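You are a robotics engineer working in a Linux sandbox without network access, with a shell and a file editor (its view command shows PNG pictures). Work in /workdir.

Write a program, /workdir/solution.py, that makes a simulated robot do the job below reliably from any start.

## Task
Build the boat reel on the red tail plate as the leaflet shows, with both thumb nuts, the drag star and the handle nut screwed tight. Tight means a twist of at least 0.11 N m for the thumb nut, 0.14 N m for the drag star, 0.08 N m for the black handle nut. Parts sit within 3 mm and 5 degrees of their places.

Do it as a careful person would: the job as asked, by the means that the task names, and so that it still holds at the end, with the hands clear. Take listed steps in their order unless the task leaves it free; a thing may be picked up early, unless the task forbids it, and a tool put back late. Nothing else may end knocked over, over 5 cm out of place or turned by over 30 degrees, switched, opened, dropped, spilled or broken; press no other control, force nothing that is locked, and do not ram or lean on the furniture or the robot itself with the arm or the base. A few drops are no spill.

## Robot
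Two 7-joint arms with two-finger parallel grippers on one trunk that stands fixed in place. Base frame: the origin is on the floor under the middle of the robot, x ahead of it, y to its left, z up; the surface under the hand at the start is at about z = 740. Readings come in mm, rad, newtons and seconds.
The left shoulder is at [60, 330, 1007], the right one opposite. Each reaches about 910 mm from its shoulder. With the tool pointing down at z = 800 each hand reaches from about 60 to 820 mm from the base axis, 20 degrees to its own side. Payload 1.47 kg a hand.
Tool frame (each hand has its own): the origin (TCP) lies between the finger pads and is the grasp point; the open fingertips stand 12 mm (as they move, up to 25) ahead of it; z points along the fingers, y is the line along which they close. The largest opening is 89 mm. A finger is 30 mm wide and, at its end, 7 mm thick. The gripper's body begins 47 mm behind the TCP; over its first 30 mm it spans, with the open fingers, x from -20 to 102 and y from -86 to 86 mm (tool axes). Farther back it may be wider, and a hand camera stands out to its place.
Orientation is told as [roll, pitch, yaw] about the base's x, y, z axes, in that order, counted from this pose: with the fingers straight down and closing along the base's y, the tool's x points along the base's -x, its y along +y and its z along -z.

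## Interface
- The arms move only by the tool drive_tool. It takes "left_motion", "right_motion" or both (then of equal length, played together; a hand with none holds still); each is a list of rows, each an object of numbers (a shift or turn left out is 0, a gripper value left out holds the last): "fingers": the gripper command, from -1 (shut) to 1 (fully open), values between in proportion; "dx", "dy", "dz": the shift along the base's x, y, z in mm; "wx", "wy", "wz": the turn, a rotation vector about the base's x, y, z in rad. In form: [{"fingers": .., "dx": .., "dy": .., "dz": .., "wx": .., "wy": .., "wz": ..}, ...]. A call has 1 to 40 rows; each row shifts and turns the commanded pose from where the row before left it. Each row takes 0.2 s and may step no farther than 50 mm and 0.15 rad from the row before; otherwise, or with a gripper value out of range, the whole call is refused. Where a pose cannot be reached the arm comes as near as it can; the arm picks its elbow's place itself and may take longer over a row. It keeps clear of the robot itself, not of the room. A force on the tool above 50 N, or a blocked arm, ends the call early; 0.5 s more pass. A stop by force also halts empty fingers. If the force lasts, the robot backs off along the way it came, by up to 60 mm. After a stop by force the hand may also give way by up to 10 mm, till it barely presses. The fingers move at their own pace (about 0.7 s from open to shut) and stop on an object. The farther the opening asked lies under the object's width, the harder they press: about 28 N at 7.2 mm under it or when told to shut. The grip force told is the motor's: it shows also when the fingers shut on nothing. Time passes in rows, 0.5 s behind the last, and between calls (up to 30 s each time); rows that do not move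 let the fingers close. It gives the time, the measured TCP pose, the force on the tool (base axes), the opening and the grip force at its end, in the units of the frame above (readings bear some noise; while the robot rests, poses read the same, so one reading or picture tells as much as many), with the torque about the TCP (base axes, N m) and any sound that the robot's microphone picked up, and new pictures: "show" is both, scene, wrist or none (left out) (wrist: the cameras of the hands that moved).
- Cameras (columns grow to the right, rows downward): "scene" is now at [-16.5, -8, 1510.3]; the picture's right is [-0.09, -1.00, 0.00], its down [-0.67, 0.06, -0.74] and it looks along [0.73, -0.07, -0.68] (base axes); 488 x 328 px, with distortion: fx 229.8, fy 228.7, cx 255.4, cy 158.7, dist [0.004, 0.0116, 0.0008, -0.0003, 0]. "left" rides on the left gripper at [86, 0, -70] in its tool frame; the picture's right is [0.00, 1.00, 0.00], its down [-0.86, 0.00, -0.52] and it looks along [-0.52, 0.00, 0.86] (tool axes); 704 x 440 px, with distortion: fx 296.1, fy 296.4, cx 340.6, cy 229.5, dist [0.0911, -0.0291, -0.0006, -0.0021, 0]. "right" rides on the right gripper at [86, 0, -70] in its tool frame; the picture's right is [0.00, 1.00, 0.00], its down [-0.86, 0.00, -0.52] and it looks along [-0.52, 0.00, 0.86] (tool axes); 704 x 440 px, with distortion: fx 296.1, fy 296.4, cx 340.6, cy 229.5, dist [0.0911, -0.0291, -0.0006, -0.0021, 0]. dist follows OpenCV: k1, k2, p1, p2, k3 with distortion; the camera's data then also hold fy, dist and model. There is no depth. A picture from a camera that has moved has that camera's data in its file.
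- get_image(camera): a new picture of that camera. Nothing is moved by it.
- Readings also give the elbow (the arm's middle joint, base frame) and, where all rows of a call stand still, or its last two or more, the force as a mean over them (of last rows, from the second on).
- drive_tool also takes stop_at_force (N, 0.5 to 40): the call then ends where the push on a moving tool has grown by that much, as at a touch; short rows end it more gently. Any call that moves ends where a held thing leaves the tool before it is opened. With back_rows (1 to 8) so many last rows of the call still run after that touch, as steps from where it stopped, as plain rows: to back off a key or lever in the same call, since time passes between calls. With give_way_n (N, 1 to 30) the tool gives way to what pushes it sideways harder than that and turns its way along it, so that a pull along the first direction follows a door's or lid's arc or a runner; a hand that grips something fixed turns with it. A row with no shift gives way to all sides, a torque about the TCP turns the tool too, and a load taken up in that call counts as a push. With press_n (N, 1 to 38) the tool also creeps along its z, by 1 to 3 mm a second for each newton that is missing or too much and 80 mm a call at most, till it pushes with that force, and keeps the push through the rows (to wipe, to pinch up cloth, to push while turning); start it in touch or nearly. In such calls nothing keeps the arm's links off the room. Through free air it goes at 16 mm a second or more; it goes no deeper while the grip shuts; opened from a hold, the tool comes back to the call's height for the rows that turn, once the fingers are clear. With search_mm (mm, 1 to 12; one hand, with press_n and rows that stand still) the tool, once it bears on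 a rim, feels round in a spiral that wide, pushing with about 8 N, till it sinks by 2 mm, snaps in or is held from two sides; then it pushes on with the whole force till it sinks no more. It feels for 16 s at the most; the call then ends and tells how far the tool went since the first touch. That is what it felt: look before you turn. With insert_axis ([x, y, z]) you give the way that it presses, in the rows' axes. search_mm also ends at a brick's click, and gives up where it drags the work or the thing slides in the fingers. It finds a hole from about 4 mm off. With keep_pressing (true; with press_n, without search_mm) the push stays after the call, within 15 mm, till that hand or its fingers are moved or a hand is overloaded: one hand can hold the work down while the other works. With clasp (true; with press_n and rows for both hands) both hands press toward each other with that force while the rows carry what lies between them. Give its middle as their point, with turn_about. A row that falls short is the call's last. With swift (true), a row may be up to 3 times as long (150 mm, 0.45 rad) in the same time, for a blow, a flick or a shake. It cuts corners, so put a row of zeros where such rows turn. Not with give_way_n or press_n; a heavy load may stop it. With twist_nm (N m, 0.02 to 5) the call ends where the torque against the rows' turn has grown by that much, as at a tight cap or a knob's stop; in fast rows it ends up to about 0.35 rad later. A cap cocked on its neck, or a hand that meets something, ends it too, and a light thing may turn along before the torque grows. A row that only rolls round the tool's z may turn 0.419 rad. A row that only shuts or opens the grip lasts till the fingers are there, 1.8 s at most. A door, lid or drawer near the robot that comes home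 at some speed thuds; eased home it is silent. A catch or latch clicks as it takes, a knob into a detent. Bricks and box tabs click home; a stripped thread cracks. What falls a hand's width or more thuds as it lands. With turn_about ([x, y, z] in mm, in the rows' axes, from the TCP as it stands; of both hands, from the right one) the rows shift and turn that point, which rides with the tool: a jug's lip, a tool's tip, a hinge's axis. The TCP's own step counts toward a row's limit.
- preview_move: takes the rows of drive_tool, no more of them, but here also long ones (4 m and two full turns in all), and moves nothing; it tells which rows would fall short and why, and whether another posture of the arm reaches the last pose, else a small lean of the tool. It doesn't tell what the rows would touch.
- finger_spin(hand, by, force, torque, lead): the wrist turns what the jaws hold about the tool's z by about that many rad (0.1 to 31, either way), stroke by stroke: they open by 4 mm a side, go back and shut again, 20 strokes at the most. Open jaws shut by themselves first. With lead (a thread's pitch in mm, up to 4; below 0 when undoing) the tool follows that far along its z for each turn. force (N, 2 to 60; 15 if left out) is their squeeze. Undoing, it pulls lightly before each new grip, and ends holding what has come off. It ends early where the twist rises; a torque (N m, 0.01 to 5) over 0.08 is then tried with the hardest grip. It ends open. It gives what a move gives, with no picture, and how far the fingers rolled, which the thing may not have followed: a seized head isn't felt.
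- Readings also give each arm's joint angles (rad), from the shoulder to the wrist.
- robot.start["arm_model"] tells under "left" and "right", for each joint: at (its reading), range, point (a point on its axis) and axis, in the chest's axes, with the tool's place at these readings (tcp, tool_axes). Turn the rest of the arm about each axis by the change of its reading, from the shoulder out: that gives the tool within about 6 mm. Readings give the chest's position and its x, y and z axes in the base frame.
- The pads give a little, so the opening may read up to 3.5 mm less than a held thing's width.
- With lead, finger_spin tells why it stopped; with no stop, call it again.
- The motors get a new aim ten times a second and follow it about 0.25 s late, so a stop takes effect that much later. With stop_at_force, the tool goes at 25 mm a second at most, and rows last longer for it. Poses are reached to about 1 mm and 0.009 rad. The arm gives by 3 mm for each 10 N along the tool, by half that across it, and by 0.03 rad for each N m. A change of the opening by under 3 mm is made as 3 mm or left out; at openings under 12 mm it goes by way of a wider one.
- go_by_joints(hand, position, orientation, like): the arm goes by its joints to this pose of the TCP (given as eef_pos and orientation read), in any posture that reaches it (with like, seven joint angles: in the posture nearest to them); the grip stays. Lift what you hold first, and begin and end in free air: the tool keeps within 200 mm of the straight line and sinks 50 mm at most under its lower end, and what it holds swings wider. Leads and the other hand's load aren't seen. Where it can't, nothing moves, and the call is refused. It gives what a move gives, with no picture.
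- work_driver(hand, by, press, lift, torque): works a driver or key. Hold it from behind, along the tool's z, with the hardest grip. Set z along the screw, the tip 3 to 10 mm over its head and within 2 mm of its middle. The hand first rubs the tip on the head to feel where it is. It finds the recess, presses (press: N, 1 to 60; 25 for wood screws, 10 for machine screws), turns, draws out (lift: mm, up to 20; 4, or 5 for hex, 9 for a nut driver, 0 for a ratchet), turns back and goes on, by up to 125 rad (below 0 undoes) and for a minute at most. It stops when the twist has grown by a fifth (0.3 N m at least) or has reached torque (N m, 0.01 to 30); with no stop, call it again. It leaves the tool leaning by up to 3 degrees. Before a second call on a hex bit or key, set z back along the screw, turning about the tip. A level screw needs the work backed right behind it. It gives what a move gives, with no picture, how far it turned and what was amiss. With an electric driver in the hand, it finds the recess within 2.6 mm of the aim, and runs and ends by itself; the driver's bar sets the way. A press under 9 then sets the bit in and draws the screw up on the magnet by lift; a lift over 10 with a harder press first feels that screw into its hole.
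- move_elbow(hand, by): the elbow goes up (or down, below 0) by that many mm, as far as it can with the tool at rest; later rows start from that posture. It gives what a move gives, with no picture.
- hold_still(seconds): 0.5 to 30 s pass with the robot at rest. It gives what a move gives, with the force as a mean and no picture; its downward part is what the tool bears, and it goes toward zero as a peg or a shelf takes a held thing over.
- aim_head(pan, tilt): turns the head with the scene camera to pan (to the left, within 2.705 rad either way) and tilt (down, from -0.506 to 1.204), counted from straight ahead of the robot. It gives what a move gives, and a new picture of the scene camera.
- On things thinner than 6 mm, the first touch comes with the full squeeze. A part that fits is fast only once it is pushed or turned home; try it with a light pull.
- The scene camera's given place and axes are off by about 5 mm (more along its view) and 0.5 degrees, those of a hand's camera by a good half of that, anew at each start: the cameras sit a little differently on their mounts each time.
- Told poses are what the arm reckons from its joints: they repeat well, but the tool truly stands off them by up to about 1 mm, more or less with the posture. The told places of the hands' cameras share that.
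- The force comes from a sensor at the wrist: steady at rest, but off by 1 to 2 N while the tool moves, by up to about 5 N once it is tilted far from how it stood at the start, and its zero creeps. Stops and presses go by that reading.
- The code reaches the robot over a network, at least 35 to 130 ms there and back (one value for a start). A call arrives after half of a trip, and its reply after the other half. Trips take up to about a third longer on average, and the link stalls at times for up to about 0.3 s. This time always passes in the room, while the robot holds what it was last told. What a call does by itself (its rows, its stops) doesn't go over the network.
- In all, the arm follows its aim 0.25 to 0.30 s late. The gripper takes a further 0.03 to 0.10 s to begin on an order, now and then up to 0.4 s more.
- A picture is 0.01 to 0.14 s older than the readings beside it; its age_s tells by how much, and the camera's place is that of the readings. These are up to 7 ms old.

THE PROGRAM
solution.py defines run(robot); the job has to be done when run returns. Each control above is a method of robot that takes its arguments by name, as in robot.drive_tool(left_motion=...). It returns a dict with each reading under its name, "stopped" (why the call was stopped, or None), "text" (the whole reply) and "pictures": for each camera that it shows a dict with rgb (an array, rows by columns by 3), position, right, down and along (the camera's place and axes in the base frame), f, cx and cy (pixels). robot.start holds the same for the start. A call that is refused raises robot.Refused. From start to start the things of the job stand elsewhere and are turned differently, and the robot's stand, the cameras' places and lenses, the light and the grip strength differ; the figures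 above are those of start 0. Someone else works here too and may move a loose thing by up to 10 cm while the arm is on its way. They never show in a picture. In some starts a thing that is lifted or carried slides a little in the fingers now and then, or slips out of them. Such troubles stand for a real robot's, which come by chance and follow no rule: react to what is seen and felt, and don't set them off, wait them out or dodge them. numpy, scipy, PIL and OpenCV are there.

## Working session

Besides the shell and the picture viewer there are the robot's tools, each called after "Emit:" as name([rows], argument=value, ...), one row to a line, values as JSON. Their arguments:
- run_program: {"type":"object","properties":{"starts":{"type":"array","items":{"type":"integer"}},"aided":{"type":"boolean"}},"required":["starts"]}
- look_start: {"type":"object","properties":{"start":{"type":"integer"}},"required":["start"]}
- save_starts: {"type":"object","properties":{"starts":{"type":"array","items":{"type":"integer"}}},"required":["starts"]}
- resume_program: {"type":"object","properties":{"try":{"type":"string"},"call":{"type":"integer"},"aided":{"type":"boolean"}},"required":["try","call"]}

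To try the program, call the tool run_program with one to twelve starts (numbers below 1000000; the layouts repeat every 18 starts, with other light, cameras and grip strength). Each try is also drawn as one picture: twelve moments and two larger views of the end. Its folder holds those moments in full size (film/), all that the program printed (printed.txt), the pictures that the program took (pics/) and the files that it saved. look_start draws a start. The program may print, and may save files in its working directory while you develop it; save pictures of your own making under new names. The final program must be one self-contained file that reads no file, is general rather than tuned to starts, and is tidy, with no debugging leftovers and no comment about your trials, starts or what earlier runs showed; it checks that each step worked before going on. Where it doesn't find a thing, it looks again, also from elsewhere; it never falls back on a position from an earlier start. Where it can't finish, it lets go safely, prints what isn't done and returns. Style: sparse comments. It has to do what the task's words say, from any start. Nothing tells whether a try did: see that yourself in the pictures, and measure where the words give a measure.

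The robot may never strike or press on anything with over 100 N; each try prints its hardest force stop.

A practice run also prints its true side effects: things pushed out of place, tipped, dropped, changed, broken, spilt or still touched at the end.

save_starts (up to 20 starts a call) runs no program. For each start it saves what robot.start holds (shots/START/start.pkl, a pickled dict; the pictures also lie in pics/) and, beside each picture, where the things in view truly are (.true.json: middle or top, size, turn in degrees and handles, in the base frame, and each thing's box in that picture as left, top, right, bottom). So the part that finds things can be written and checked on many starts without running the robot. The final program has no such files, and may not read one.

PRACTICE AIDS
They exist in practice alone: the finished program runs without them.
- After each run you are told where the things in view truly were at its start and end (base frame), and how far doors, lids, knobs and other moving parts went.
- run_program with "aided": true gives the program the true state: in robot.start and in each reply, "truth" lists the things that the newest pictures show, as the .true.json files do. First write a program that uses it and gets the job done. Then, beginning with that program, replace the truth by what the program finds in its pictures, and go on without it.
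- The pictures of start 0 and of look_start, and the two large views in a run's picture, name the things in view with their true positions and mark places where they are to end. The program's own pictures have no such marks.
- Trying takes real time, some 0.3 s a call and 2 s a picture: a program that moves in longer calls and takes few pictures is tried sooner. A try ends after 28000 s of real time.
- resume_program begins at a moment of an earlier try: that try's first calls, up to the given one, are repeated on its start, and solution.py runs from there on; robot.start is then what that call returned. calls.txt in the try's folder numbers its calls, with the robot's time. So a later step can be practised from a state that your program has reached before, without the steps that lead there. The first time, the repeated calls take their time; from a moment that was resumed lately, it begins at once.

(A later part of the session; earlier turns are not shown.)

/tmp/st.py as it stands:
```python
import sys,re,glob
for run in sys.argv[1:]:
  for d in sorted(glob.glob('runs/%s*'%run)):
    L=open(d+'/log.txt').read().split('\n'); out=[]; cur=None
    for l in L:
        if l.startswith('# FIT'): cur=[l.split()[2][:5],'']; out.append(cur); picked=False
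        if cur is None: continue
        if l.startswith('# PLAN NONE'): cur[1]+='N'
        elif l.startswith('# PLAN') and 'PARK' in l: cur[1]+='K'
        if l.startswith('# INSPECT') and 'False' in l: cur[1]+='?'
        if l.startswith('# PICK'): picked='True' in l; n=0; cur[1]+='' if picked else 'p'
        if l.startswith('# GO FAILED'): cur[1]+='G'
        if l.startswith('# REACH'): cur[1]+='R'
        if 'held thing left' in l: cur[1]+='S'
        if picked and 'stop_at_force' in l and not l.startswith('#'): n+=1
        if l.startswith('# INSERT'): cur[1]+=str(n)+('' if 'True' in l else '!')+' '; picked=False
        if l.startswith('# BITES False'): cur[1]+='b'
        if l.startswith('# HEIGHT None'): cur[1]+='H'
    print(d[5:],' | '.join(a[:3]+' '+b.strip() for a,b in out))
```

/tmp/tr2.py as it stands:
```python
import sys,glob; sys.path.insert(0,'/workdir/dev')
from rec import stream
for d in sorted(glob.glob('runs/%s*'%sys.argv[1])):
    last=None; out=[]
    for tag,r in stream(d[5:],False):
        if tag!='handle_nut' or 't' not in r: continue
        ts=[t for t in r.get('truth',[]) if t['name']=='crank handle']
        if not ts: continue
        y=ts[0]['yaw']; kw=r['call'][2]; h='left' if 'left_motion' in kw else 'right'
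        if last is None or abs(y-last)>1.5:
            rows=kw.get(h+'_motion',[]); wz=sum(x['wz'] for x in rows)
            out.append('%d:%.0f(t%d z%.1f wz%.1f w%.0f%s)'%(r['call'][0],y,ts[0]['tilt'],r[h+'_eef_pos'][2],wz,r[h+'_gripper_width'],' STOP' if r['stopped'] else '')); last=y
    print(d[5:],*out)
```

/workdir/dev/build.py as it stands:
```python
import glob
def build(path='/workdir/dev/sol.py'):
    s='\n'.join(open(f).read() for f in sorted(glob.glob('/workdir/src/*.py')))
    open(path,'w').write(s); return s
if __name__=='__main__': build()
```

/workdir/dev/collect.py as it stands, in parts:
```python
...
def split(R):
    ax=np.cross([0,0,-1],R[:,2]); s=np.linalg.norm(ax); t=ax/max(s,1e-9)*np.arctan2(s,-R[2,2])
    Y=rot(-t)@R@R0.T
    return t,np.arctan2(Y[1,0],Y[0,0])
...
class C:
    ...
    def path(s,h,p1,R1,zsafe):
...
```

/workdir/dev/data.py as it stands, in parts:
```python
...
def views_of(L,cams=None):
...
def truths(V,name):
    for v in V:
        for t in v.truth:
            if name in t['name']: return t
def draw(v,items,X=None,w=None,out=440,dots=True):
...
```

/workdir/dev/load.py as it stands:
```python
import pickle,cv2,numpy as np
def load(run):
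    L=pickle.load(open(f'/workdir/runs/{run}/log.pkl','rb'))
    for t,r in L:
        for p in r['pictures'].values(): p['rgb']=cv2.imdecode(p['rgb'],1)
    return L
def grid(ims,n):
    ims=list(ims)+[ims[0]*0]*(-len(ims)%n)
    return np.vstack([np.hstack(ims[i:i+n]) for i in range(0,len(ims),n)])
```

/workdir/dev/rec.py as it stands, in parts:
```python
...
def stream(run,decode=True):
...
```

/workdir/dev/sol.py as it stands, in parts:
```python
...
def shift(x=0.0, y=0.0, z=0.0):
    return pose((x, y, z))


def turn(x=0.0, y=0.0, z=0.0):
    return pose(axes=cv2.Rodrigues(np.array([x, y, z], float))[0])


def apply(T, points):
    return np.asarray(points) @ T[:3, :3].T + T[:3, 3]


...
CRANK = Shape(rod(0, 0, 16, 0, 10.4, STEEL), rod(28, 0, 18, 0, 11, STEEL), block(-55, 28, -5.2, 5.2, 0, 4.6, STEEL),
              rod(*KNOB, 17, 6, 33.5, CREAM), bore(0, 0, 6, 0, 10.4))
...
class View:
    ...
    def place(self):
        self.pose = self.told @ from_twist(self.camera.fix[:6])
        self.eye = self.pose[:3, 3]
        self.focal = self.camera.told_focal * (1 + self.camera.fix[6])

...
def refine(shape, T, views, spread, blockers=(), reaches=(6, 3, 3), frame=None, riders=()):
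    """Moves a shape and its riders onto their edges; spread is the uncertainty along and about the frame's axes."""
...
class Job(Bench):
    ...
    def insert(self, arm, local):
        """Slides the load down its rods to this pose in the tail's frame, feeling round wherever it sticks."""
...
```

```bash
cd /workdir; python3 /tmp/st.py 019; for s in 19 24 28 29 30 31 33 34 43 44; do echo == $s; grep -E '^# (CRANK|SCREWED.*)' runs/019_start$s/log.txt | tail -n +4 | cut -c1-170; done
```

```text
019_start19 spo 2 | foo 1 | pil 2 | pil 2 | bri 1 | pin 3 | mai 2 | dra 2 | spa 2 | sid 5 | thu 1 | thu 1 | dra 3 | cra 2 | han 1
019_start24 spo 2 | foo 2 | pil 2 | pil 2 | bri 1 | pin 4 | mai 2 | dra 2 | spa 2 | sid SG0! 2 | thu 1 | thu bb3 | dra 1 | cra 2 | han 1
019_start28 spo 2 | foo 2 | pil 2 | pil 2 | bri 1 | pin 1 | mai 2 | dra 2 | spa 2 | sid 2 | thu 1 | thu 1 | dra 1 | cra 1 | han 1
019_start29 spo 2 | foo 2 | pil 2 | pil 2 | bri 1 | pin 2 | mai 5 | dra 2 | spa 2 | sid 2 | thu 1 | thu 1 | dra 1 | cra 6 | han 1
019_start30 spo 2 | foo 4 | pil 3 | pil 3 | bri 2 | pin 1 | mai 2 | dra 2 | spa 2 | sid 2 | thu 1 | thu 1 | dra 1 | cra 1 | han 1
019_start31 spo 2 | foo K1 | pil 3 | pil 2 | bri 1 | pin 1 | mai 2 | dra 2 | spa 2 | sid 3 | thu 1 | thu 1 | dra 1 | cra 4 | han 1
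019_start33 spo 2 | foo 2 | pil 2 | pil 2 | bri 1 | pin 1 | mai 2 | dra 2 | spa 2 | sid 3 | thu b2 | thu 1 | dra 1 | cra 2 | han 1
019_start34 spo 2 | foo 2 | pil 3 | pil 3 | bri 2 | pin p5 | mai 2 | dra 2 | spa 2 | sid 3 | thu 1 | thu 1 | dra 2 | cra 1 | han 1
019_start43 spo 2 | foo 2 | pil 2 | pil 10 | bri 1 | pin 3 | mai 3 | dra 2 | spa 2 | sid 8 | thu 1 | thu 1 | dra 1 | cra 4 | han Kp?K1
019_start44 spo 2 | foo 2 | pil Gp2 | pil 3 | bri 1 | pin 1 | mai 2 | dra 2 | spa 2 | sid 4 | thu b2 | thu b2 | dra 1 | cra 2 | han 1
== 19
# SCREWED True [588.4 -70.4 876.0] t0 y-61 TRUE d[0.6 -2.6 8.0] t0 y-43 z876
# CRANK 106.2 5s [591.4 -82.2 874.3] t0 y106 TRUE d[1.6 -0.8 1.7] t1 y107 z858 [588.4 -48.4 751.5] y-0.1 TRUE 589 -50 y1 z752
# SCREWED True [588.2 -70.7 876.0] t0 y-63 TRUE d[1.8 -2.3 1.0] t0 y63 z869
# CRANK 89.8 5s [587.8 -83.3 874.3] t0 y90 TRUE d[1.2 -0.7 1.7] t1 y90 z858 [587.9 -49.0 751.6] y-0.2 TRUE 589 -50 y0 z752
# SCREWED True [588.1 -70.8 876.0] t0 y-62 TRUE d[0.9 -2.2 1.0] t0 y62 z869
# CRANK 52.9 6s [581.5 -80.3 874.3] t0 y53 TRUE d[1.5 -1.7 1.7] t1 y53 z858 [588.4 -48.4 751.6] y-0.3 TRUE 589 -50 y0 z752
# SCREWED True [588.2 -70.9 876.0] t0 y-63 TRUE d[0.8 -2.1 1.0] t0 y63 z869
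# CRANK 29.1 6s [578.7 -77.4 874.3] t0 y29 TRUE d[1.3 -1.6 1.7] t2 y29 z857 [588.7 -49.0 751.5] y-0.3 TRUE 590 -51 y0 z752
# SCREWED True [588.8 -71.6 876.0] t0 y-62 TRUE d[1.2 -2.4 1.0] t0 y63 z869
# CRANK 11.7 6s [577.7 -74.9 874.3] t0 y11 TRUE d[1.3 -1.1 1.7] t1 y11 z858 [588.8 -49.7 751.6] y-0.3 TRUE 590 -51 y-1 z752
# SCREWED True [589.0 -71.5 876.0] t0 y-62 TRUE d[1.0 -2.5 1.0] t0 y63 z869
# CRANK 8.3 6s [577.8 -74.7 874.3] t0 y8 TRUE d[1.2 -0.3 1.7] t2 y8 z858 [589.1 -50.1 751.6] y-0.3 TRUE 590 -51 y-1 z752
# SCREWED True [589.0 -71.9 876.0] t0 y-61 TRUE d[1.0 -2.1 1.0] t0 y63 z869
== 24
# SCREWED True [640.6 -23.0 877.1] t0 y139 TRUE d[0.4 -1.0 6.9] t0 y-44 z876
# CRANK 6.1 6s [629.2 -24.7 875.4] t0 y5 TRUE d[0.8 -0.3 0.6] t1 y4 z858 [640.7 -0.6 752.7] y-0.8 TRUE 640 -1 y-1 z752
# SCREWED True [640.7 -23.1 877.1] t0 y-55 TRUE d[0.3 -0.9 -0.1] t0 y76 z869
# CRANK 2.3 6s [629.3 -23.7 875.4] t0 y1 TRUE d[0.7 -0.3 0.6] t1 y0 z858 [641.0 -0.5 752.7] y-1.1 TRUE 640 0 y-1 z752
== 28
# SCREWED True [590.6 -72.2 876.8] t0 y88 TRUE d[0.4 -0.8 7.2] t0 y-142 z876
# CRANK 0.4 6s [579.3 -72.3 875.1] t0 y1 TRUE d[0.7 0.3 0.9] t2 y0 z857 [590.5 -49.2 752.4] y0.1 TRUE 590 -49 y-1 z752
== 29
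# SCREWED True [588.6 -71.6 875.9] t0 y138 TRUE d[1.4 -1.4 8.1] t0 y-27 z876
# CRANK 1.8 5s [578.0 -72.7 874.2] t0 y2 TRUE d[2.0 -1.3 1.8] t2 y2 z857 [589.1 -49.3 751.5] y0.3 TRUE 590 -50 y1 z752
== 30
# SCREWED True [640.2 -120.8 877.1] t0 y132 TRUE d[-0.2 -1.2 6.9] t0 y-40 z876
# CRANK -14.3 5s [629.4 -117.5 875.4] t0 y-15 TRUE d[0.6 -2.5 0.6] t1 y-15 z858 [640.4 -97.3 752.7] y-0.2 TRUE 641 -99 y-1 z752
# SCREWED True [640.9 -121.0 877.1] t0 y-63 TRUE d[-0.9 -1.0 -0.1] t0 y80 z869
# CRANK -1.3 5s [628.9 -121.2 875.4] t0 y-2 TRUE d[0.1 -0.8 0.6] t2 y-2 z858 [640.3 -98.6 752.7] y-0.3 TRUE 641 -100 y-1 z752
== 31
# SCREWED True [589.7 -70.9 876.3] t0 y142 TRUE d[0.3 -2.1 7.7] t0 y158 z876
# CRANK -0.7 5s [578.4 -71.0 874.6] t0 y-1 TRUE d[0.6 -1.0 1.4] t2 y0 z857 [589.6 -48.1 751.9] y0.1 TRUE 590 -49 y-1 z752
== 33
# SCREWED True [641.6 77.7 877.0] t0 y-106 TRUE d[-0.6 0.3 7.0] t0 y-117 z876
# CRANK 10.5 5s [629.6 75.1 875.3] t0 y10 TRUE d[0.4 -0.1 0.7] t1 y9 z858 [640.8 100.1 752.6] y-0.2 TRUE 640 100 y1 z752
# SCREWED True [641.1 76.9 877.0] t0 y-107 TRUE d[-0.1 0.1 -0.0] t0 y0 z869
# CRANK 0.9 5s [629.8 77.1 875.3] t0 y1 TRUE d[0.2 -0.1 0.7] t1 y0 z858 [641.2 100.2 752.6] y-0.4 TRUE 640 100 y0 z752
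== 34
# SCREWED True [591.0 77.6 875.9] t0 y157 TRUE d[-1.0 -0.6 8.1] t0 y-44 z876
# CRANK -0.7 6s [579.7 77.6 874.3] t0 y-1 TRUE d[-0.7 -0.6 1.7] t2 y0 z858 [591.1 100.4 751.5] y-0.3 TRUE 590 100 y-1 z752
== 43
# SCREWED True [641.1 -121.5 876.4] t0 y-62 TRUE d[-1.1 -1.5 7.6] t0 y-6 z876
# CRANK -21.7 6s [631.1 -117.2 874.7] t0 y-22 TRUE d[-0.1 -1.8 1.3] t1 y-22 z858 [641.8 -98.5 752.0] y-0.6 TRUE 640 -100 y-1 z752
# SCREWED True [641.4 -121.5 876.4] t0 y-63 TRUE d[-0.4 -1.5 0.6] t0 y108 z869
# CRANK 0.7 5s [630.6 -121.0 874.7] t0 y-0 TRUE d[-0.6 -1.0 1.3] t1 y0 z858 [642.3 -98.1 752.0] y-1.0 TRUE 641 -99 y-1 z752
== 44
# SCREWED True [592.2 78.2 876.6] t0 y-107 TRUE d[-2.2 -1.2 7.4] t0 y78 z876
# CRANK 141.1 6s [600.3 70.2 874.9] t0 y141 TRUE d[-1.3 -0.2 1.1] t2 y140 z857 [591.6 100.3 752.2] y-0.1 TRUE 590 100 y1 z752
# SCREWED True [591.8 77.4 876.6] t0 y-107 TRUE d[-1.8 -0.4 0.4] t0 y-170 z869
# CRANK 116.3 6s [596.3 67.8 874.9] t0 y116 TRUE d[-0.3 -0.8 1.1] t2 y116 z858 [591.4 100.9 752.2] y-0.2 TRUE 590 100 y1 z752
# SCREWED True [590.5 78.6 876.6] t0 y-88 TRUE d[-0.5 -1.6 0.4] t0 y-166 z869
# CRANK 100.7 6s [593.1 67.2 874.9] t0 y101 TRUE d[-1.1 -1.2 1.1] t1 y101 z858 [591.1 101.3 752.2] y-0.1 TRUE 590 100 y0 z752
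# SCREWED True [591.7 77.7 876.6] t0 y-107 TRUE d[-1.7 -0.7 0.4] t0 y158 z869
# CRANK 75.9 6s [588.4 67.3 874.9] t0 y76 TRUE d[-0.4 -0.3 1.1] t1 y76 z858 [591.2 101.2 752.2] y-0.2 TRUE 590 100 y0 z752
# SCREWED True [590.7 78.9 876.6] t0 y-49 TRUE d[-0.7 -1.9 0.4] t0 y162 z869
# CRANK 52.9 6s [584.3 70.0 874.9] t0 y53 TRUE d[-0.3 -1.0 1.1] t1 y53 z858 [591.2 102.0 752.2] y-0.2 TRUE 590 101 y0 z752
# SCREWED True [591.3 79.3 876.6] t0 y-47 TRUE d[-0.3 -1.3 0.4] t0 y165 z869
# CRANK 29.7 6s [581.1 73.1 874.9] t0 y30 TRUE d[-0.1 -0.1 1.1] t1 y29 z858 [590.9 101.6 752.2] y-0.2 TRUE 590 101 y0 z752
# SCREWED True [591.5 79.3 876.6] t0 y-48 TRUE d[-0.5 -1.3 0.4] t0 y168 z869
```

```bash
cd /workdir; python3 /tmp/tr2.py 019 | cut -c1-600; grep -h CAUGHT runs/019*/log.txt | cut -c10-60 | tr '\n' '|'
```

```text
019_start19 484:-90(t2 z915.1 wz1.3 w18) 535:-82(t2 z898.2 wz3.9 w27) 539:18(t1 z897.0 wz3.1 w27) 552:-7(t1 z902.6 wz0.0 w17) 556:-5(t2 z895.5 wz-0.0 w26) 557:0(t1 z895.0 wz0.0 w18) 569:-24(t1 z903.3 wz0.0 w17) 575:-27(t1 z895.9 wz-2.0 w18 STOP) 576:-33(t2 z896.0 wz0.0 w27) 580:-36(t2 z895.8 wz0.0 w27) 586:-61(t1 z903.2 wz0.0 w17) 603:-85(t1 z903.3 wz0.0 w17) 610:-82(t1 z896.2 wz0.0 w27) 614:-79(t1 z895.5 wz0.0 w27) 620:-91(t1 z902.4 wz0.0 w17) 627:-85(t2 z895.5 wz0.0 w27) 631:-83(t1 z895.6 wz0.0 w27) 637:-90(t1 z903.0 wz0.0 w17) 644:-83(t2 z895.4 wz0.0 w27) 645:-81(t2 z895.3 wz0.0 w27) 648:-7
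019_start24 490:-83(t2 z808.1 wz-0.8 w89) 538:-85(t3 z901.4 wz0.0 w18) 566:-90(t1 z904.3 wz0.0 w17)
019_start28 453:-90(t2 z811.4 wz-0.5 w89)
019_start29 486:-90(t2 z837.1 wz-0.3 w89) 540:-88(t2 z899.3 wz0.0 w27)
019_start30 471:-101(t3 z804.6 wz-0.4 w89) 482:-104(t3 z906.3 wz0.0 w18 STOP) 547:-93(t1 z905.4 wz0.0 w17) 558:-91(t1 z896.5 wz0.0 w27)
019_start31 479:-89(t2 z792.5 wz-0.4 w89)
019_start33 463:-85(t2 z824.2 wz-0.7 w89) 531:-80(t2 z897.9 wz3.0 w27) 544:-89(t1 z903.1 wz0.0 w17)
019_start34 496:-90(t2 z792.3 wz-0.7 w89)
019_start43 516:-89(t2 z812.1 wz-0.3 w89) 580:-91(t2 z900.7 wz0.0 w18) 595:-89(t2 z897.0 wz3.9 w27) 597:-111(t2 z896.5 wz-3.9 w18 STOP) 598:-113(t1 z896.7 wz0.0 w27) 616:-93(t1 z903.7 wz0.0 w17) 623:-89(t2 z896.5 wz0.0 w27) 625:-91(t1 z896.5 wz0.0 w18)
019_start44 486:-90(t2 z806.7 wz-0.4 w89) 502:-92(t3 z904.8 wz-1.6 w18) 515:-90(t2 z904.0 wz0.0 w18) 548:-88(t2 z898.2 wz-3.9 w18 STOP) 550:46(t2 z897.2 wz3.2 w27) 553:48(t1 z897.4 wz0.0 w27) 557:51(t2 z897.6 wz0.0 w27) 563:29(t2 z903.9 wz0.0 w17) 568:27(t1 z897.1 wz0.0 w18) 570:29(t1 z897.3 wz0.0 w27) 572:24(t2 z896.8 wz0.0 w18) 574:27(t2 z896.8 wz0.0 w27) 581:6(t2 z903.5 wz0.0 w17) 589:8(t2 z896.8 wz0.0 w27) 590:11(t2 z896.7 wz0.0 w18) 603:-14(t1 z903.5 wz0.0 w17) 621:-37(t1 z903.0 wz0.0 w17) 627:-35(t1 z895.7 wz-2.0 w18 STOP) 628:-37(t1 z895.9 wz0.0 w27) 638:-62(t1 z903.7 wz0.0 w17) 655:-84
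True 2.0 2.1 h6.0|True 2.6 3.0 h5.4|True 3.3 2.3 h7.8|True 3.4 1.4 h5.9|False 0.1 -0.3 h7.0|False 0.6 -0.2 h7.4|False 0.7 1.3 h6.1|True 2.4 2.4 h6.5|True 2.6 2.4 h4.7|True 1.5 1.4 h5.1|True 2.5 2.6 h7.0|True 2.2 2.5 h5.3|True 1.3 2.7 h5.3|True 1.5 3.0 h9.0|True 2.0 3.9 h4.2|False 1.2 1.5 h6.2|True 1.5 2.6 h6.9|True 1.7 1.4 h5.5|False 0.8 3.2 h5.9|True 1.3 2.6 h7.7|False 0.1 -0.2 h7.5|True 1.3 2.2 h4.5|False 0.1 3.4 h4.0|True 1.8 2.5 h6.4|False 2.4 0.9 h5.9|True 2.7 2.4 h6.1|True 2.6 1.6 h7.7|True 2.5 2.1 h4.9|False 2.1 1.2 h5.3|True 2.8 2.5 h7.5|False -0.0 0.2 h7.5|True 2.6 3.1 h4.5|False 0.1 -0.1 h7.7|True 1.9 4.0 h4.2|True 2.6 2.4 h7.9|
```

```bash
cd /workdir; cat > /tmp/cr.py <<'EOF'
import sys; sys.path.insert(0,'/workdir/dev')
from rec import stream
import numpy as np
run,lo,hi=sys.argv[1],int(sys.argv[2]),int(sys.argv[3])
for t,r in stream(run,False):
    n=r['call'][0]
    if not lo<=n<=hi: continue
    kw=r['call'][2]; h='left' if 'left_motion' in kw else 'right'
    if h+'_motion' not in kw: continue
    g=lambda name:next(('%s y%d t%d z%s'%(np.array(x['centre'][:2]),x['yaw'],x['tilt'],x['foot_top_z']) for x in r['truth'] if x['name']==name),'-')
    wz=sum(w.get('wz',0) for w in kw[h+'_motion'])
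    print(n,h[0],np.round(r[h+'_eef_pos'],1),'yaw%.0f'%np.degrees(r[h+'_orientation'][2]),'wz%.1f'%wz,'w%.0f'%r[h+'_gripper_width'],'F',r[h+'_wrist_force'],'Mz',r[h+'_wrist_torque'][2],kw.get('twist_nm',''),'STOP' if r['stopped'] else '','|C',g('crank handle'),'|N',g('black handle nut'))
EOF
python3 /tmp/cr.py 019_start19 528 546; echo; python3 /tmp/cr.py 019_start44 543 558; echo; python3 /tmp/cr.py 019_start43 592 604
```

```text
528 r [588.8 -71.3 899.1] yaw-60 wz0.0 w18 F [-0.3, 0.6, 0.6] Mz 0.0   |C [578. -73.] y-90 t2 z[857.0, 895.0] |N [590. -73.] y-133 t0 z[871.0, 886.0]
529 r [588.7 -71.8 898.6] yaw75 wz-3.9 w18 F [-0.8, -1.7, 0.6] Mz -0.02 0.07  |C [578. -73.] y-90 t2 z[857.0, 895.0] |N [589. -72.] y2 t0 z[870.0, 886.0]
530 r [588.9 -71.3 900. ] yaw75 wz0.0 w27 F [-0.4, 0.6, 0.5] Mz -0.02   |C [578. -73.] y-90 t2 z[857.0, 895.0] |N [589. -73.] y2 t0 z[870.0, 886.0]
531 r [587.9 -71.1 898.3] yaw-60 wz3.9 w27 F [-0.2, 0.3, 0.5] Mz -0.01   |C [578. -73.] y-90 t2 z[857.0, 895.0] |N [589. -73.] y2 t0 z[870.0, 886.0]
532 r [588.7 -71.3 898.4] yaw-60 wz0.0 w18 F [0.6, 0.3, 0.4] Mz 0.0   |C [578. -73.] y-90 t2 z[857.0, 894.0] |N [589. -73.] y2 t0 z[870.0, 886.0]
533 r [588.8 -72.1 897.6] yaw75 wz-3.9 w18 F [0.1, 0.4, -1.4] Mz -0.03 0.07  |C [578. -73.] y-90 t2 z[857.0, 895.0] |N [589. -73.] y138 t0 z[870.0, 885.0]
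534 r [589.4 -72.2 899. ] yaw75 wz0.0 w27 F [-0.5, 0.6, 0.7] Mz -0.02   |C [578. -73.] y-90 t2 z[857.0, 895.0] |N [589. -73.] y138 t0 z[870.0, 885.0]
535 r [588.9 -71.4 898.2] yaw-60 wz3.9 w27 F [-0.9, 0.3, 0.5] Mz -0.01   |C [578. -74.] y-82 t2 z[857.0, 895.0] |N [589. -73.] y138 t0 z[870.0, 885.0]
536 r [588.7 -71.5 898.1] yaw-60 wz0.0 w18 F [-1.4, -0.1, 0.7] Mz 0.0   |C [578. -74.] y-82 t2 z[857.0, 895.0] |N [589. -73.] y138 t0 z[870.0, 885.0]
537 r [589.  -71.8 897.8] yaw122 wz-3.9 w18 F [-0.9, 1.4, 0.9] Mz -0.11 0.07 STOP |C [579. -74.] y-82 t1 z[858.0, 894.0] |N [590. -73.] y-27 t0 z[869.0, 885.0]
538 r [589.  -71.7 897.9] yaw123 wz0.0 w27 F [-0.7, 0.8, 0.6] Mz 0.0   |C [579. -74.] y-82 t1 z[858.0, 894.0] |N [590. -73.] y-27 t0 z[869.0, 885.0]
539 r [588.3 -72.1 897. ] yaw-60 wz3.1 w27 F [-0.7, 0.8, 0.6] Mz -0.01   |C [593. -83.] y18 t1 z[858.0, 894.0] |N [590. -73.] y-26 t0 z[869.0, 885.0]
540 r [588.8 -71.2 897. ] yaw-60 wz0.0 w18 F [0.1, 0.1, 1.2] Mz -0.01   |C [593. -83.] y18 t1 z[858.0, 894.0] |N [590. -73.] y-26 t0 z[869.0, 885.0]
541 r [588.7 -71.1 897. ] yaw-60 wz-2.0 w18 F [0.4, 0.2, 0.7] Mz -0.11 0.09 STOP |C [593. -83.] y17 t1 z[858.0, 894.0] |N [590. -73.] y-27 t0 z[869.0, 885.0]
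542 r [588.7 -71.1 897. ] yaw-60 wz0.0 w27 F [0.3, 0.2, 0.3] Mz 0.0   |C [593. -83.] y17 t1 z[858.0, 894.0] |N [590. -73.] y-27 t0 z[869.0, 885.0]
543 r [588.7 -71.1 897. ] yaw-60 wz-0.0 w27 F [0.3, 0.0, 0.3] Mz -0.01   |C [593. -83.] y17 t1 z[858.0, 894.0] |N [590. -73.] y-27 t0 z[869.0, 885.0]
544 r [589.2 -71.9 896.9] yaw-61 wz0.0 w18 F [1.6, 1.2, 0.6] Mz -0.02   |C [593. -83.] y17 t1 z[858.0, 894.0] |N [589. -73.] y-27 t0 z[869.0, 885.0]
545 r [589.1 -71.6 896.8] yaw-62 wz-2.0 w18 F [-0.4, 0.8, 0.7] Mz -0.1 0.12 STOP |C [593. -83.] y17 t1 z[858.0, 894.0] |N [590. -73.] y-27 t0 z[869.0, 885.0]
546 r [589.1 -71.7 896.8] yaw-62 wz0.0 w27 F [-0.1, 0.1, 0.1] Mz -0.01   |C [593. -83.] y17 t1 z[858.0, 894.0] |N [590. -73.] y-27 t0 z[869.0, 885.0]

543 l [591.7  77.8 899.6] yaw-105 wz0.0 w18 F [0.1, 0.1, -0.1] Mz 0.0   |C [579.  77.] y-91 t2 z[857.0, 895.0] |N [591.  77.] y127 t0 z[870.0, 886.0]
544 l [591.4  77.  898.7] yaw29 wz-3.9 w18 F [-3.2, -0.8, 0.5] Mz 0.02 0.07  |C [580.  77.] y-91 t2 z[857.0, 895.0] |N [591.  77.] y-98 t0 z[870.0, 886.0]
545 l [591.8  77.1 899.6] yaw29 wz0.0 w27 F [-0.7, 0.3, -0.3] Mz 0.0   |C [579.  77.] y-91 t2 z[857.0, 895.0] |N [591.  77.] y-98 t0 z[870.0, 885.0]
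546 l [591.6  77.8 898.9] yaw-105 wz3.9 w27 F [-1.0, 0.3, -0.1] Mz 0.0   |C [580.  76.] y-90 t2 z[858.0, 894.0] |N [591.  77.] y-98 t0 z[870.0, 885.0]
547 l [591.7  77.6 898.9] yaw-105 wz0.0 w18 F [-0.3, 0.1, -0.2] Mz 0.0   |C [579.  77.] y-90 t2 z[857.0, 895.0] |N [591.  77.] y-98 t0 z[870.0, 885.0]
548 l [592.   78.8 898.2] yaw69 wz-3.9 w18 F [0.0, 1.3, -0.2] Mz -0.08 0.07 STOP |C [579.  77.] y-88 t2 z[857.0, 894.0] |N [590.  77.] y96 t0 z[869.0, 885.0]
549 l [591.2  77.6 898.2] yaw69 wz0.0 w27 F [-0.8, 0.3, -0.3] Mz 0.0   |C [580.  77.] y-88 t2 z[857.0, 894.0] |N [591.  77.] y96 t0 z[869.0, 885.0]
550 l [591.5  77.  897.2] yaw-106 wz3.2 w27 F [-0.6, 0.5, 0.2] Mz 0.01   |C [598.  70.] y46 t2 z[858.0, 894.0] |N [591.  77.] y96 t0 z[869.0, 885.0]
551 l [591.5  76.9 897.3] yaw-106 wz0.0 w18 F [-0.2, 0.0, -0.1] Mz 0.0   |C [599.  69.] y46 t2 z[857.0, 894.0] |N [590.  77.] y96 t0 z[869.0, 885.0]
552 l [591.6  77.2 897.3] yaw-106 wz-2.0 w18 F [-0.5, 0.6, -0.3] Mz -0.01 0.09 STOP |C [599.  69.] y46 t2 z[857.0, 894.0] |N [590.  77.] y98 t0 z[869.0, 885.0]
553 l [591.5  77.2 897.4] yaw-106 wz0.0 w27 F [-0.7, 0.3, 0.0] Mz 0.01   |C [598.  70.] y48 t1 z[859.0, 893.0] |N [590.  77.] y98 t0 z[869.0, 885.0]
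554 l [591.6  77.2 897.4] yaw-106 wz0.0 w27 F [-0.7, 0.4, 0.0] Mz 0.0   |C [599.  70.] y49 t2 z[858.0, 894.0] |N [590.  77.] y98 t0 z[869.0, 885.0]
555 l [591.6  77.2 897.4] yaw-106 wz0.0 w18 F [-0.4, 0.3, -0.3] Mz -0.02   |C [599.  70.] y49 t2 z[857.0, 894.0] |N [590.  77.] y98 t0 z[869.0, 885.0]
556 l [591.6  77.4 897.4] yaw-107 wz-2.0 w18 F [-0.4, 0.5, -0.2] Mz -0.01 0.12 STOP |C [599.  70.] y49 t2 z[857.0, 894.0] |N [590.  77.] y100 t0 z[869.0, 885.0]
557 l [591.6  77.4 897.6] yaw-107 wz0.0 w27 F [-0.7, 0.3, 0.2] Mz 0.0   |C [599.  70.] y51 t2 z[858.0, 894.0] |N [590.  77.] y100 t0 z[869.0, 885.0]
558 l [591.3  77.2 926. ] yaw-107 wz0.0 w27 F [-0.6, 0.1, -0.2] Mz 0.0   |C [599.  70.] y51 t2 z[857.0, 894.0] |N [590.  77.] y100 t0 z[869.0, 885.0]

592 r [ 640.3 -122.   899.4] yaw-61 wz0.0 w18 F [1.1, 0.1, 0.2] Mz -0.02   |C [ 630. -123.] y-91 t2 z[857.0, 895.0] |N [ 641. -123.] y42 t0 z[870.0, 886.0]
593 r [ 640.9 -122.9  898.9] yaw75 wz-3.9 w18 F [-1.0, 0.0, -1.2] Mz 0.01 0.07  |C [ 630. -123.] y-91 t2 z[857.0, 895.0] |N [ 641. -123.] y177 t0 z[870.0, 885.0]
594 r [ 641.8 -122.7  900.6] yaw75 wz0.0 w27 F [-0.2, -0.2, -0.1] Mz -0.01   |C [ 630. -123.] y-90 t2 z[857.0, 895.0] |N [ 641. -123.] y177 t0 z[870.0, 885.0]
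595 r [ 640.3 -122.2  897. ] yaw-61 wz3.9 w27 F [0.0, 0.0, -0.1] Mz -0.01   |C [ 630. -123.] y-89 t2 z[858.0, 894.0] |N [ 641. -123.] y177 t0 z[870.0, 885.0]
596 r [ 640.5 -122.1  896.9] yaw-61 wz0.0 w18 F [1.4, 0.4, 0.0] Mz -0.02   |C [ 630. -123.] y-89 t2 z[857.0, 895.0] |N [ 641. -123.] y177 t0 z[870.0, 885.0]
597 r [ 640.6 -123.   896.5] yaw-146 wz-3.9 w18 F [1.2, -0.2, 0.3] Mz -0.14 0.07 STOP |C [ 630. -119.] y-111 t2 z[857.0, 894.0] |N [ 641. -123.] y107 t0 z[870.0, 885.0]
598 r [ 640.6 -122.9  896.7] yaw-146 wz0.0 w27 F [-0.1, 0.0, 0.4] Mz -0.02   |C [ 631. -119.] y-113 t1 z[858.0, 894.0] |N [ 641. -123.] y107 t0 z[869.0, 885.0]
599 r [ 641.  -122.3  897.9] yaw-145 wz0.0 w27 F [0.1, -0.3, -0.2] Mz -0.02   |C [ 631. -118.] y-113 t2 z[857.0, 894.0] |N [ 641. -123.] y107 t0 z[869.0, 885.0]
600 r [ 641.3 -122.7  897.9] yaw-145 wz0.0 w18 F [0.6, -1.0, -0.2] Mz -0.02   |C [ 631. -119.] y-113 t2 z[857.0, 895.0] |N [ 641. -123.] y107 t0 z[869.0, 885.0]
601 r [ 641.4 -122.5  897.9] yaw-145 wz-2.0 w18 F [0.7, -0.4, 0.0] Mz -0.03 0.09 STOP |C [ 631. -119.] y-113 t2 z[857.0, 895.0] |N [ 641. -123.] y109 t0 z[870.0, 885.0]
602 r [ 641.4 -122.5  897.9] yaw-145 wz0.0 w27 F [-0.1, -0.2, 0.0] Mz -0.01   |C [ 631. -119.] y-113 t2 z[857.0, 895.0] |N [ 641. -123.] y109 t0 z[870.0, 885.0]
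603 r [ 640.4 -122.2  898. ] yaw-145 wz-0.0 w27 F [0.2, -0.2, 0.0] Mz -0.02   |C [ 631. -119.] y-113 t2 z[857.0, 895.0] |N [ 641. -123.] y109 t0 z[870.0, 885.0]
604 r [ 640.8 -122.9  897.9] yaw-145 wz0.0 w18 F [1.1, -1.4, 0.2] Mz 0.0   |C [ 631. -119.] y-112 t2 z[857.0, 895.0] |N [ 641. -123.] y109 t0 z[870.0, 885.0]
```

```bash
cd /workdir; cat dev/data.py; grep -n -B6 '^# CRANK' runs/019_start44/log.txt | cut -c1-120 | head -40
```

```text
import sys,pickle; sys.path.insert(0,'/workdir/dev')
import build; build.build()
from sol import *
np.set_printoptions(precision=2,suppress=True,linewidth=200)
from load import load,grid
from rec import stream
RUNS=['007_start%d'%s for s in (1,2,4,5,7,8,9,14,17)]+['006_start13']
def tool_of(r,h): return pose(r[h+'_eef_pos'],Rotation.from_euler('xyz',r[h+'_orientation']).as_matrix()@np.diag([-1.,1,-1]))
def views_of(L,cams=None):
    cams=cams or {}; out=[]; last=None
    for tag,r in L:
        if 't' in r: last=r
        for h,p in r['pictures'].items():
            if h=='scene': continue
            if h not in cams: cams[h]=Camera(p)
            v=View(cams[h],p,tool_of(last,h),last[h+'_gripper_width']); v.tag=tag; v.hand=h; v.truth=r.get('truth',[]); v.r=last; out.append(v)
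    return cams,out
def truths(V,name):
    for v in V:
        for t in v.truth:
            if name in t['name']: return t
def draw(v,items,X=None,w=None,out=440,dots=True):
    im=v.rgb[:,:,::-1]
    if X is None: c=np.array([352,220.]); s=1.; size=(704,440)
    else:
        c=v.project(np.array(X,float)); wp=w*v.focal[0]/((X-v.eye)@v.pose[:3,2]); s=out/2/wp; size=(out,out)
    M=np.array([[s,0,size[0]/2-s*c[0]],[0,s,size[1]/2-s*c[1]]]); im=cv2.warpAffine(im,M,size,flags=cv2.INTER_CUBIC)
    for i,(sh,T) in enumerate(items):
        t=Trace(v,sh,T,items[:i]+items[i+1:],2)
        for p in t.pixels@M[:,:2].T+M[:,2]: cv2.circle(im,tuple((p*16).astype(int)),14 if X is not None else 8,(0,255,0),-1,cv2.LINE_AA,4)
    return im
809-557 1296.8 handle_nut   l[591.6 77.4 897.6|-0.002 -0.002 -1.862] F[-0.7 0.3 0.2] M[-0.02 -0.11 0.00] w27.2 g0 
810-558 1298.5 handle_nut   l[591.3 77.2 926.0|-0.002 -0.002 -1.862] F[-0.6 0.1 -0.2] M[-0.02 -0.09 0.00] w26.8 g0 
811-# SCREWED True [592.2 78.2 876.6] t0 y-107 TRUE d[-2.2 -1.2 7.4] t0 y78 z876
812-559 1301.4 handle_nut  {'swift': True} l[539.3 128.9 937.1|0.359 -0.162 -2.662] F[-1.7 1.0 -0.6] M[-0.15 -0.25 0.08]
813-560 1304.9 handle_nut  {'swift': True} l[533.8 30.1 921.9|-0.342 -0.497 2.204] F[1.0 -0.9 -0.8] M[0.19 0.15 0.12] w8
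814-# REEL [591.6 100.3 752.2] y-0.1 TRUE 590 100 y1 z752
815:# CRANK 141.1 6s [600.3 70.2 874.9] t0 y141 TRUE d[-1.3 -0.2 1.1] t2 y140 z857 [591.6 100.3 752.2] y-0.1 TRUE 590 10
--
834-575 1332.2 handle_nut   l[592.1 77.9 925.1|-0.003 0.000 -1.861] F[-0.6 0.4 -0.5] M[-0.06 -0.10 0.00] w27.2 g0 
835-# SCREWED True [591.8 77.4 876.6] t0 y-107 TRUE d[-1.8 -0.4 0.4] t0 y-170 z869
836-576 1335.0 handle_nut  {'swift': True} l[573.8 114.9 936.0|0.503 0.096 -3.032] F[-2.0 0.7 -1.1] M[-0.15 -0.29 0.09] 
837-577 1338.4 handle_nut  {'swift': True} l[539.6 460.5 979.8|0.002 -0.004 -3.140] F[-0.7 0.3 -0.6] M[-0.04 -0.11 0.00]
838-578 1341.2 handle_nut  {'swift': True} r[562.2 48.3 924.1|0.318 -0.162 -0.632] F[1.3 0.5 0.2] M[-0.12 0.15 0.02] w88
839-# REEL [591.4 100.9 752.2] y-0.2 TRUE 590 100 y1 z752
840:# CRANK 116.3 6s [596.3 67.8 874.9] t0 y116 TRUE d[-0.3 -0.8 1.1] t2 y116 z858 [591.4 100.9 752.2] y-0.2 TRUE 590 10
--
864-597 1374.8 handle_nut   r[590.2 78.0 924.6|0.000 -0.002 -1.517] F[1.1 0.8 -0.2] M[-0.11 0.13 -0.01] w27.2 g0 
865-# SCREWED True [590.5 78.6 876.6] t0 y-88 TRUE d[-0.5 -1.6 0.4] t0 y-166 z869
866-598 1377.2 handle_nut  {'swift': True} r[572.3 84.9 948.5|0.037 -0.051 -1.292] F[1.2 0.6 0.0] M[-0.09 0.15 -0.01] w8
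867-599 1381.1 handle_nut  {'swift': True} r[539.9 -460.9 979.5|0.002 0.002 -3.138] F[0.8 0.6 -0.5] M[-0.08 0.08 -0.01] 
868-600 1383.7 handle_nut  {'swift': True} l[616.2 54.9 940.5|-0.010 -0.173 -2.728] F[-1.0 0.6 -0.9] M[-0.09 -0.14 0.03]
869-# REEL [591.1 101.3 752.2] y-0.1 TRUE 590 100 y0 z752
870:# CRANK 100.7 6s [593.1 67.2 874.9] t0 y101 TRUE d[-1.1 -1.2 1.1] t1 y101 z858 [591.1 101.3 752.2] y-0.1 TRUE 590 10
--
889-615 1412.0 handle_nut   l[591.0 78.0 923.9|0.002 0.003 -1.866] F[-0.9 0.2 -0.6] M[-0.02 -0.13 0.00] w26.4 g0 
890-# SCREWED True [591.7 77.7 876.6] t0 y-107 TRUE d[-1.7 -0.7 0.4] t0 y158 z869
891-616 1414.9 handle_nut  {'swift': True} l[610.9 57.6 928.4|0.290 -0.150 3.011] F[-1.6 1.0 -0.7] M[-0.16 -0.21 0.09] w
892-617 1418.3 handle_nut  {'swift': True} l[539.8 459.7 979.9|0.000 -0.002 -3.140] F[-1.0 0.3 -0.5] M[-0.04 -0.15 0.00]
893-618 1422.0 handle_nut  {'swift': True} r[538.1 76.8 931.4|0.317 0.159 -1.896] F[1.6 0.3 0.0] M[-0.07 0.20 0.01] w88.
894-# REEL [591.2 101.2 752.2] y-0.2 TRUE 590 100 y0 z752
895:# CRANK 75.9 6s [588.4 67.3 874.9] t0 y76 TRUE d[-0.4 -0.3 1.1] t1 y76 z858 [591.2 101.2 752.2] y-0.2 TRUE 590 100 y
--
913-632 1447.7 handle_nut   r[590.2 79.6 896.4|-0.002 0.002 -0.852] F[1.4 0.6 -0.3] M[-0.08 0.17 -0.01] w27.2 g0 
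914-633 1449.3 handle_nut   r[589.6 79.0 924.2|-0.002 0.002 -0.852] F[0.9 0.7 -0.6] M[-0.09 0.10 -0.02] w27.2 g0 
915-# SCREWED True [590.7 78.9 876.6] t0 y-49 TRUE d[-0.7 -1.9 0.4] t0 y162 z869
916-634 1452.0 handle_nut  {'swift': True} r[542.5 73.7 945.3|0.510 -0.049 -1.527] F[1.7 0.6 0.1] M[-0.12 0.20 -0.02] w8
917-635 1455.4 handle_nut  {'swift': True} r[587.8 72.0 946.9|-0.543 -0.026 -2.718] F[0.3 1.4 0.2] M[-0.18 -0.05 0.04] w
918-# REEL [591.2 102.0 752.2] y-0.2 TRUE 590 101 y0 z752
919:# CRANK 52.9 6s [584.3 70.0 874.9] t0 y53 TRUE d[-0.3 -1.0 1.1] t1 y53 z858 [591.2 102.0 752.2] y-0.2 TRUE 590 101 y
--
```

```bash
cd /workdir; cat > /tmp/cv.py <<'EOF'
import sys; sys.path.insert(0,'/workdir/dev'); sys.path.insert(0,'/tmp')
from data import *
import glob
run='019_start44'
L=[(t,r) for t,r in stream(run,False) if r['call'][0] in (559,560,576,578,598,600,616,618,634,635)]
for _,r in L:
    for p in r['pictures'].values(): p['rgb']=cv2.imdecode(p['rgb'],1)
cams,V=views_of(L)
s=pickle.load(open(sorted(glob.glob('runs/'+run+'/ck*.pkl'),key=lambda f:int(f.split('/ck')[1][:-4]))[0],'rb'))
for a,t in zip(('left','right'),s['arms']): cams[a].fix=t['fix']; cams[a].white=t['white']
ims=[]
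for v in V:
    v.place()
    t=truths([v],'crank'); T=shift(591.3,78,858.2)@turn(z=np.radians(t['yaw']+90))
    T=refine(CRANK,T,[v],[1,1,.1,.001,.001,.02])
    ims.append(draw(v,[(CRANK,T)],apply(T,(14,0,6)),30,400))
cv2.imwrite('v/crank_cw.png',grid(ims[:9],3))
EOF
python3 /tmp/cv.py
```

```text
(no output)
```

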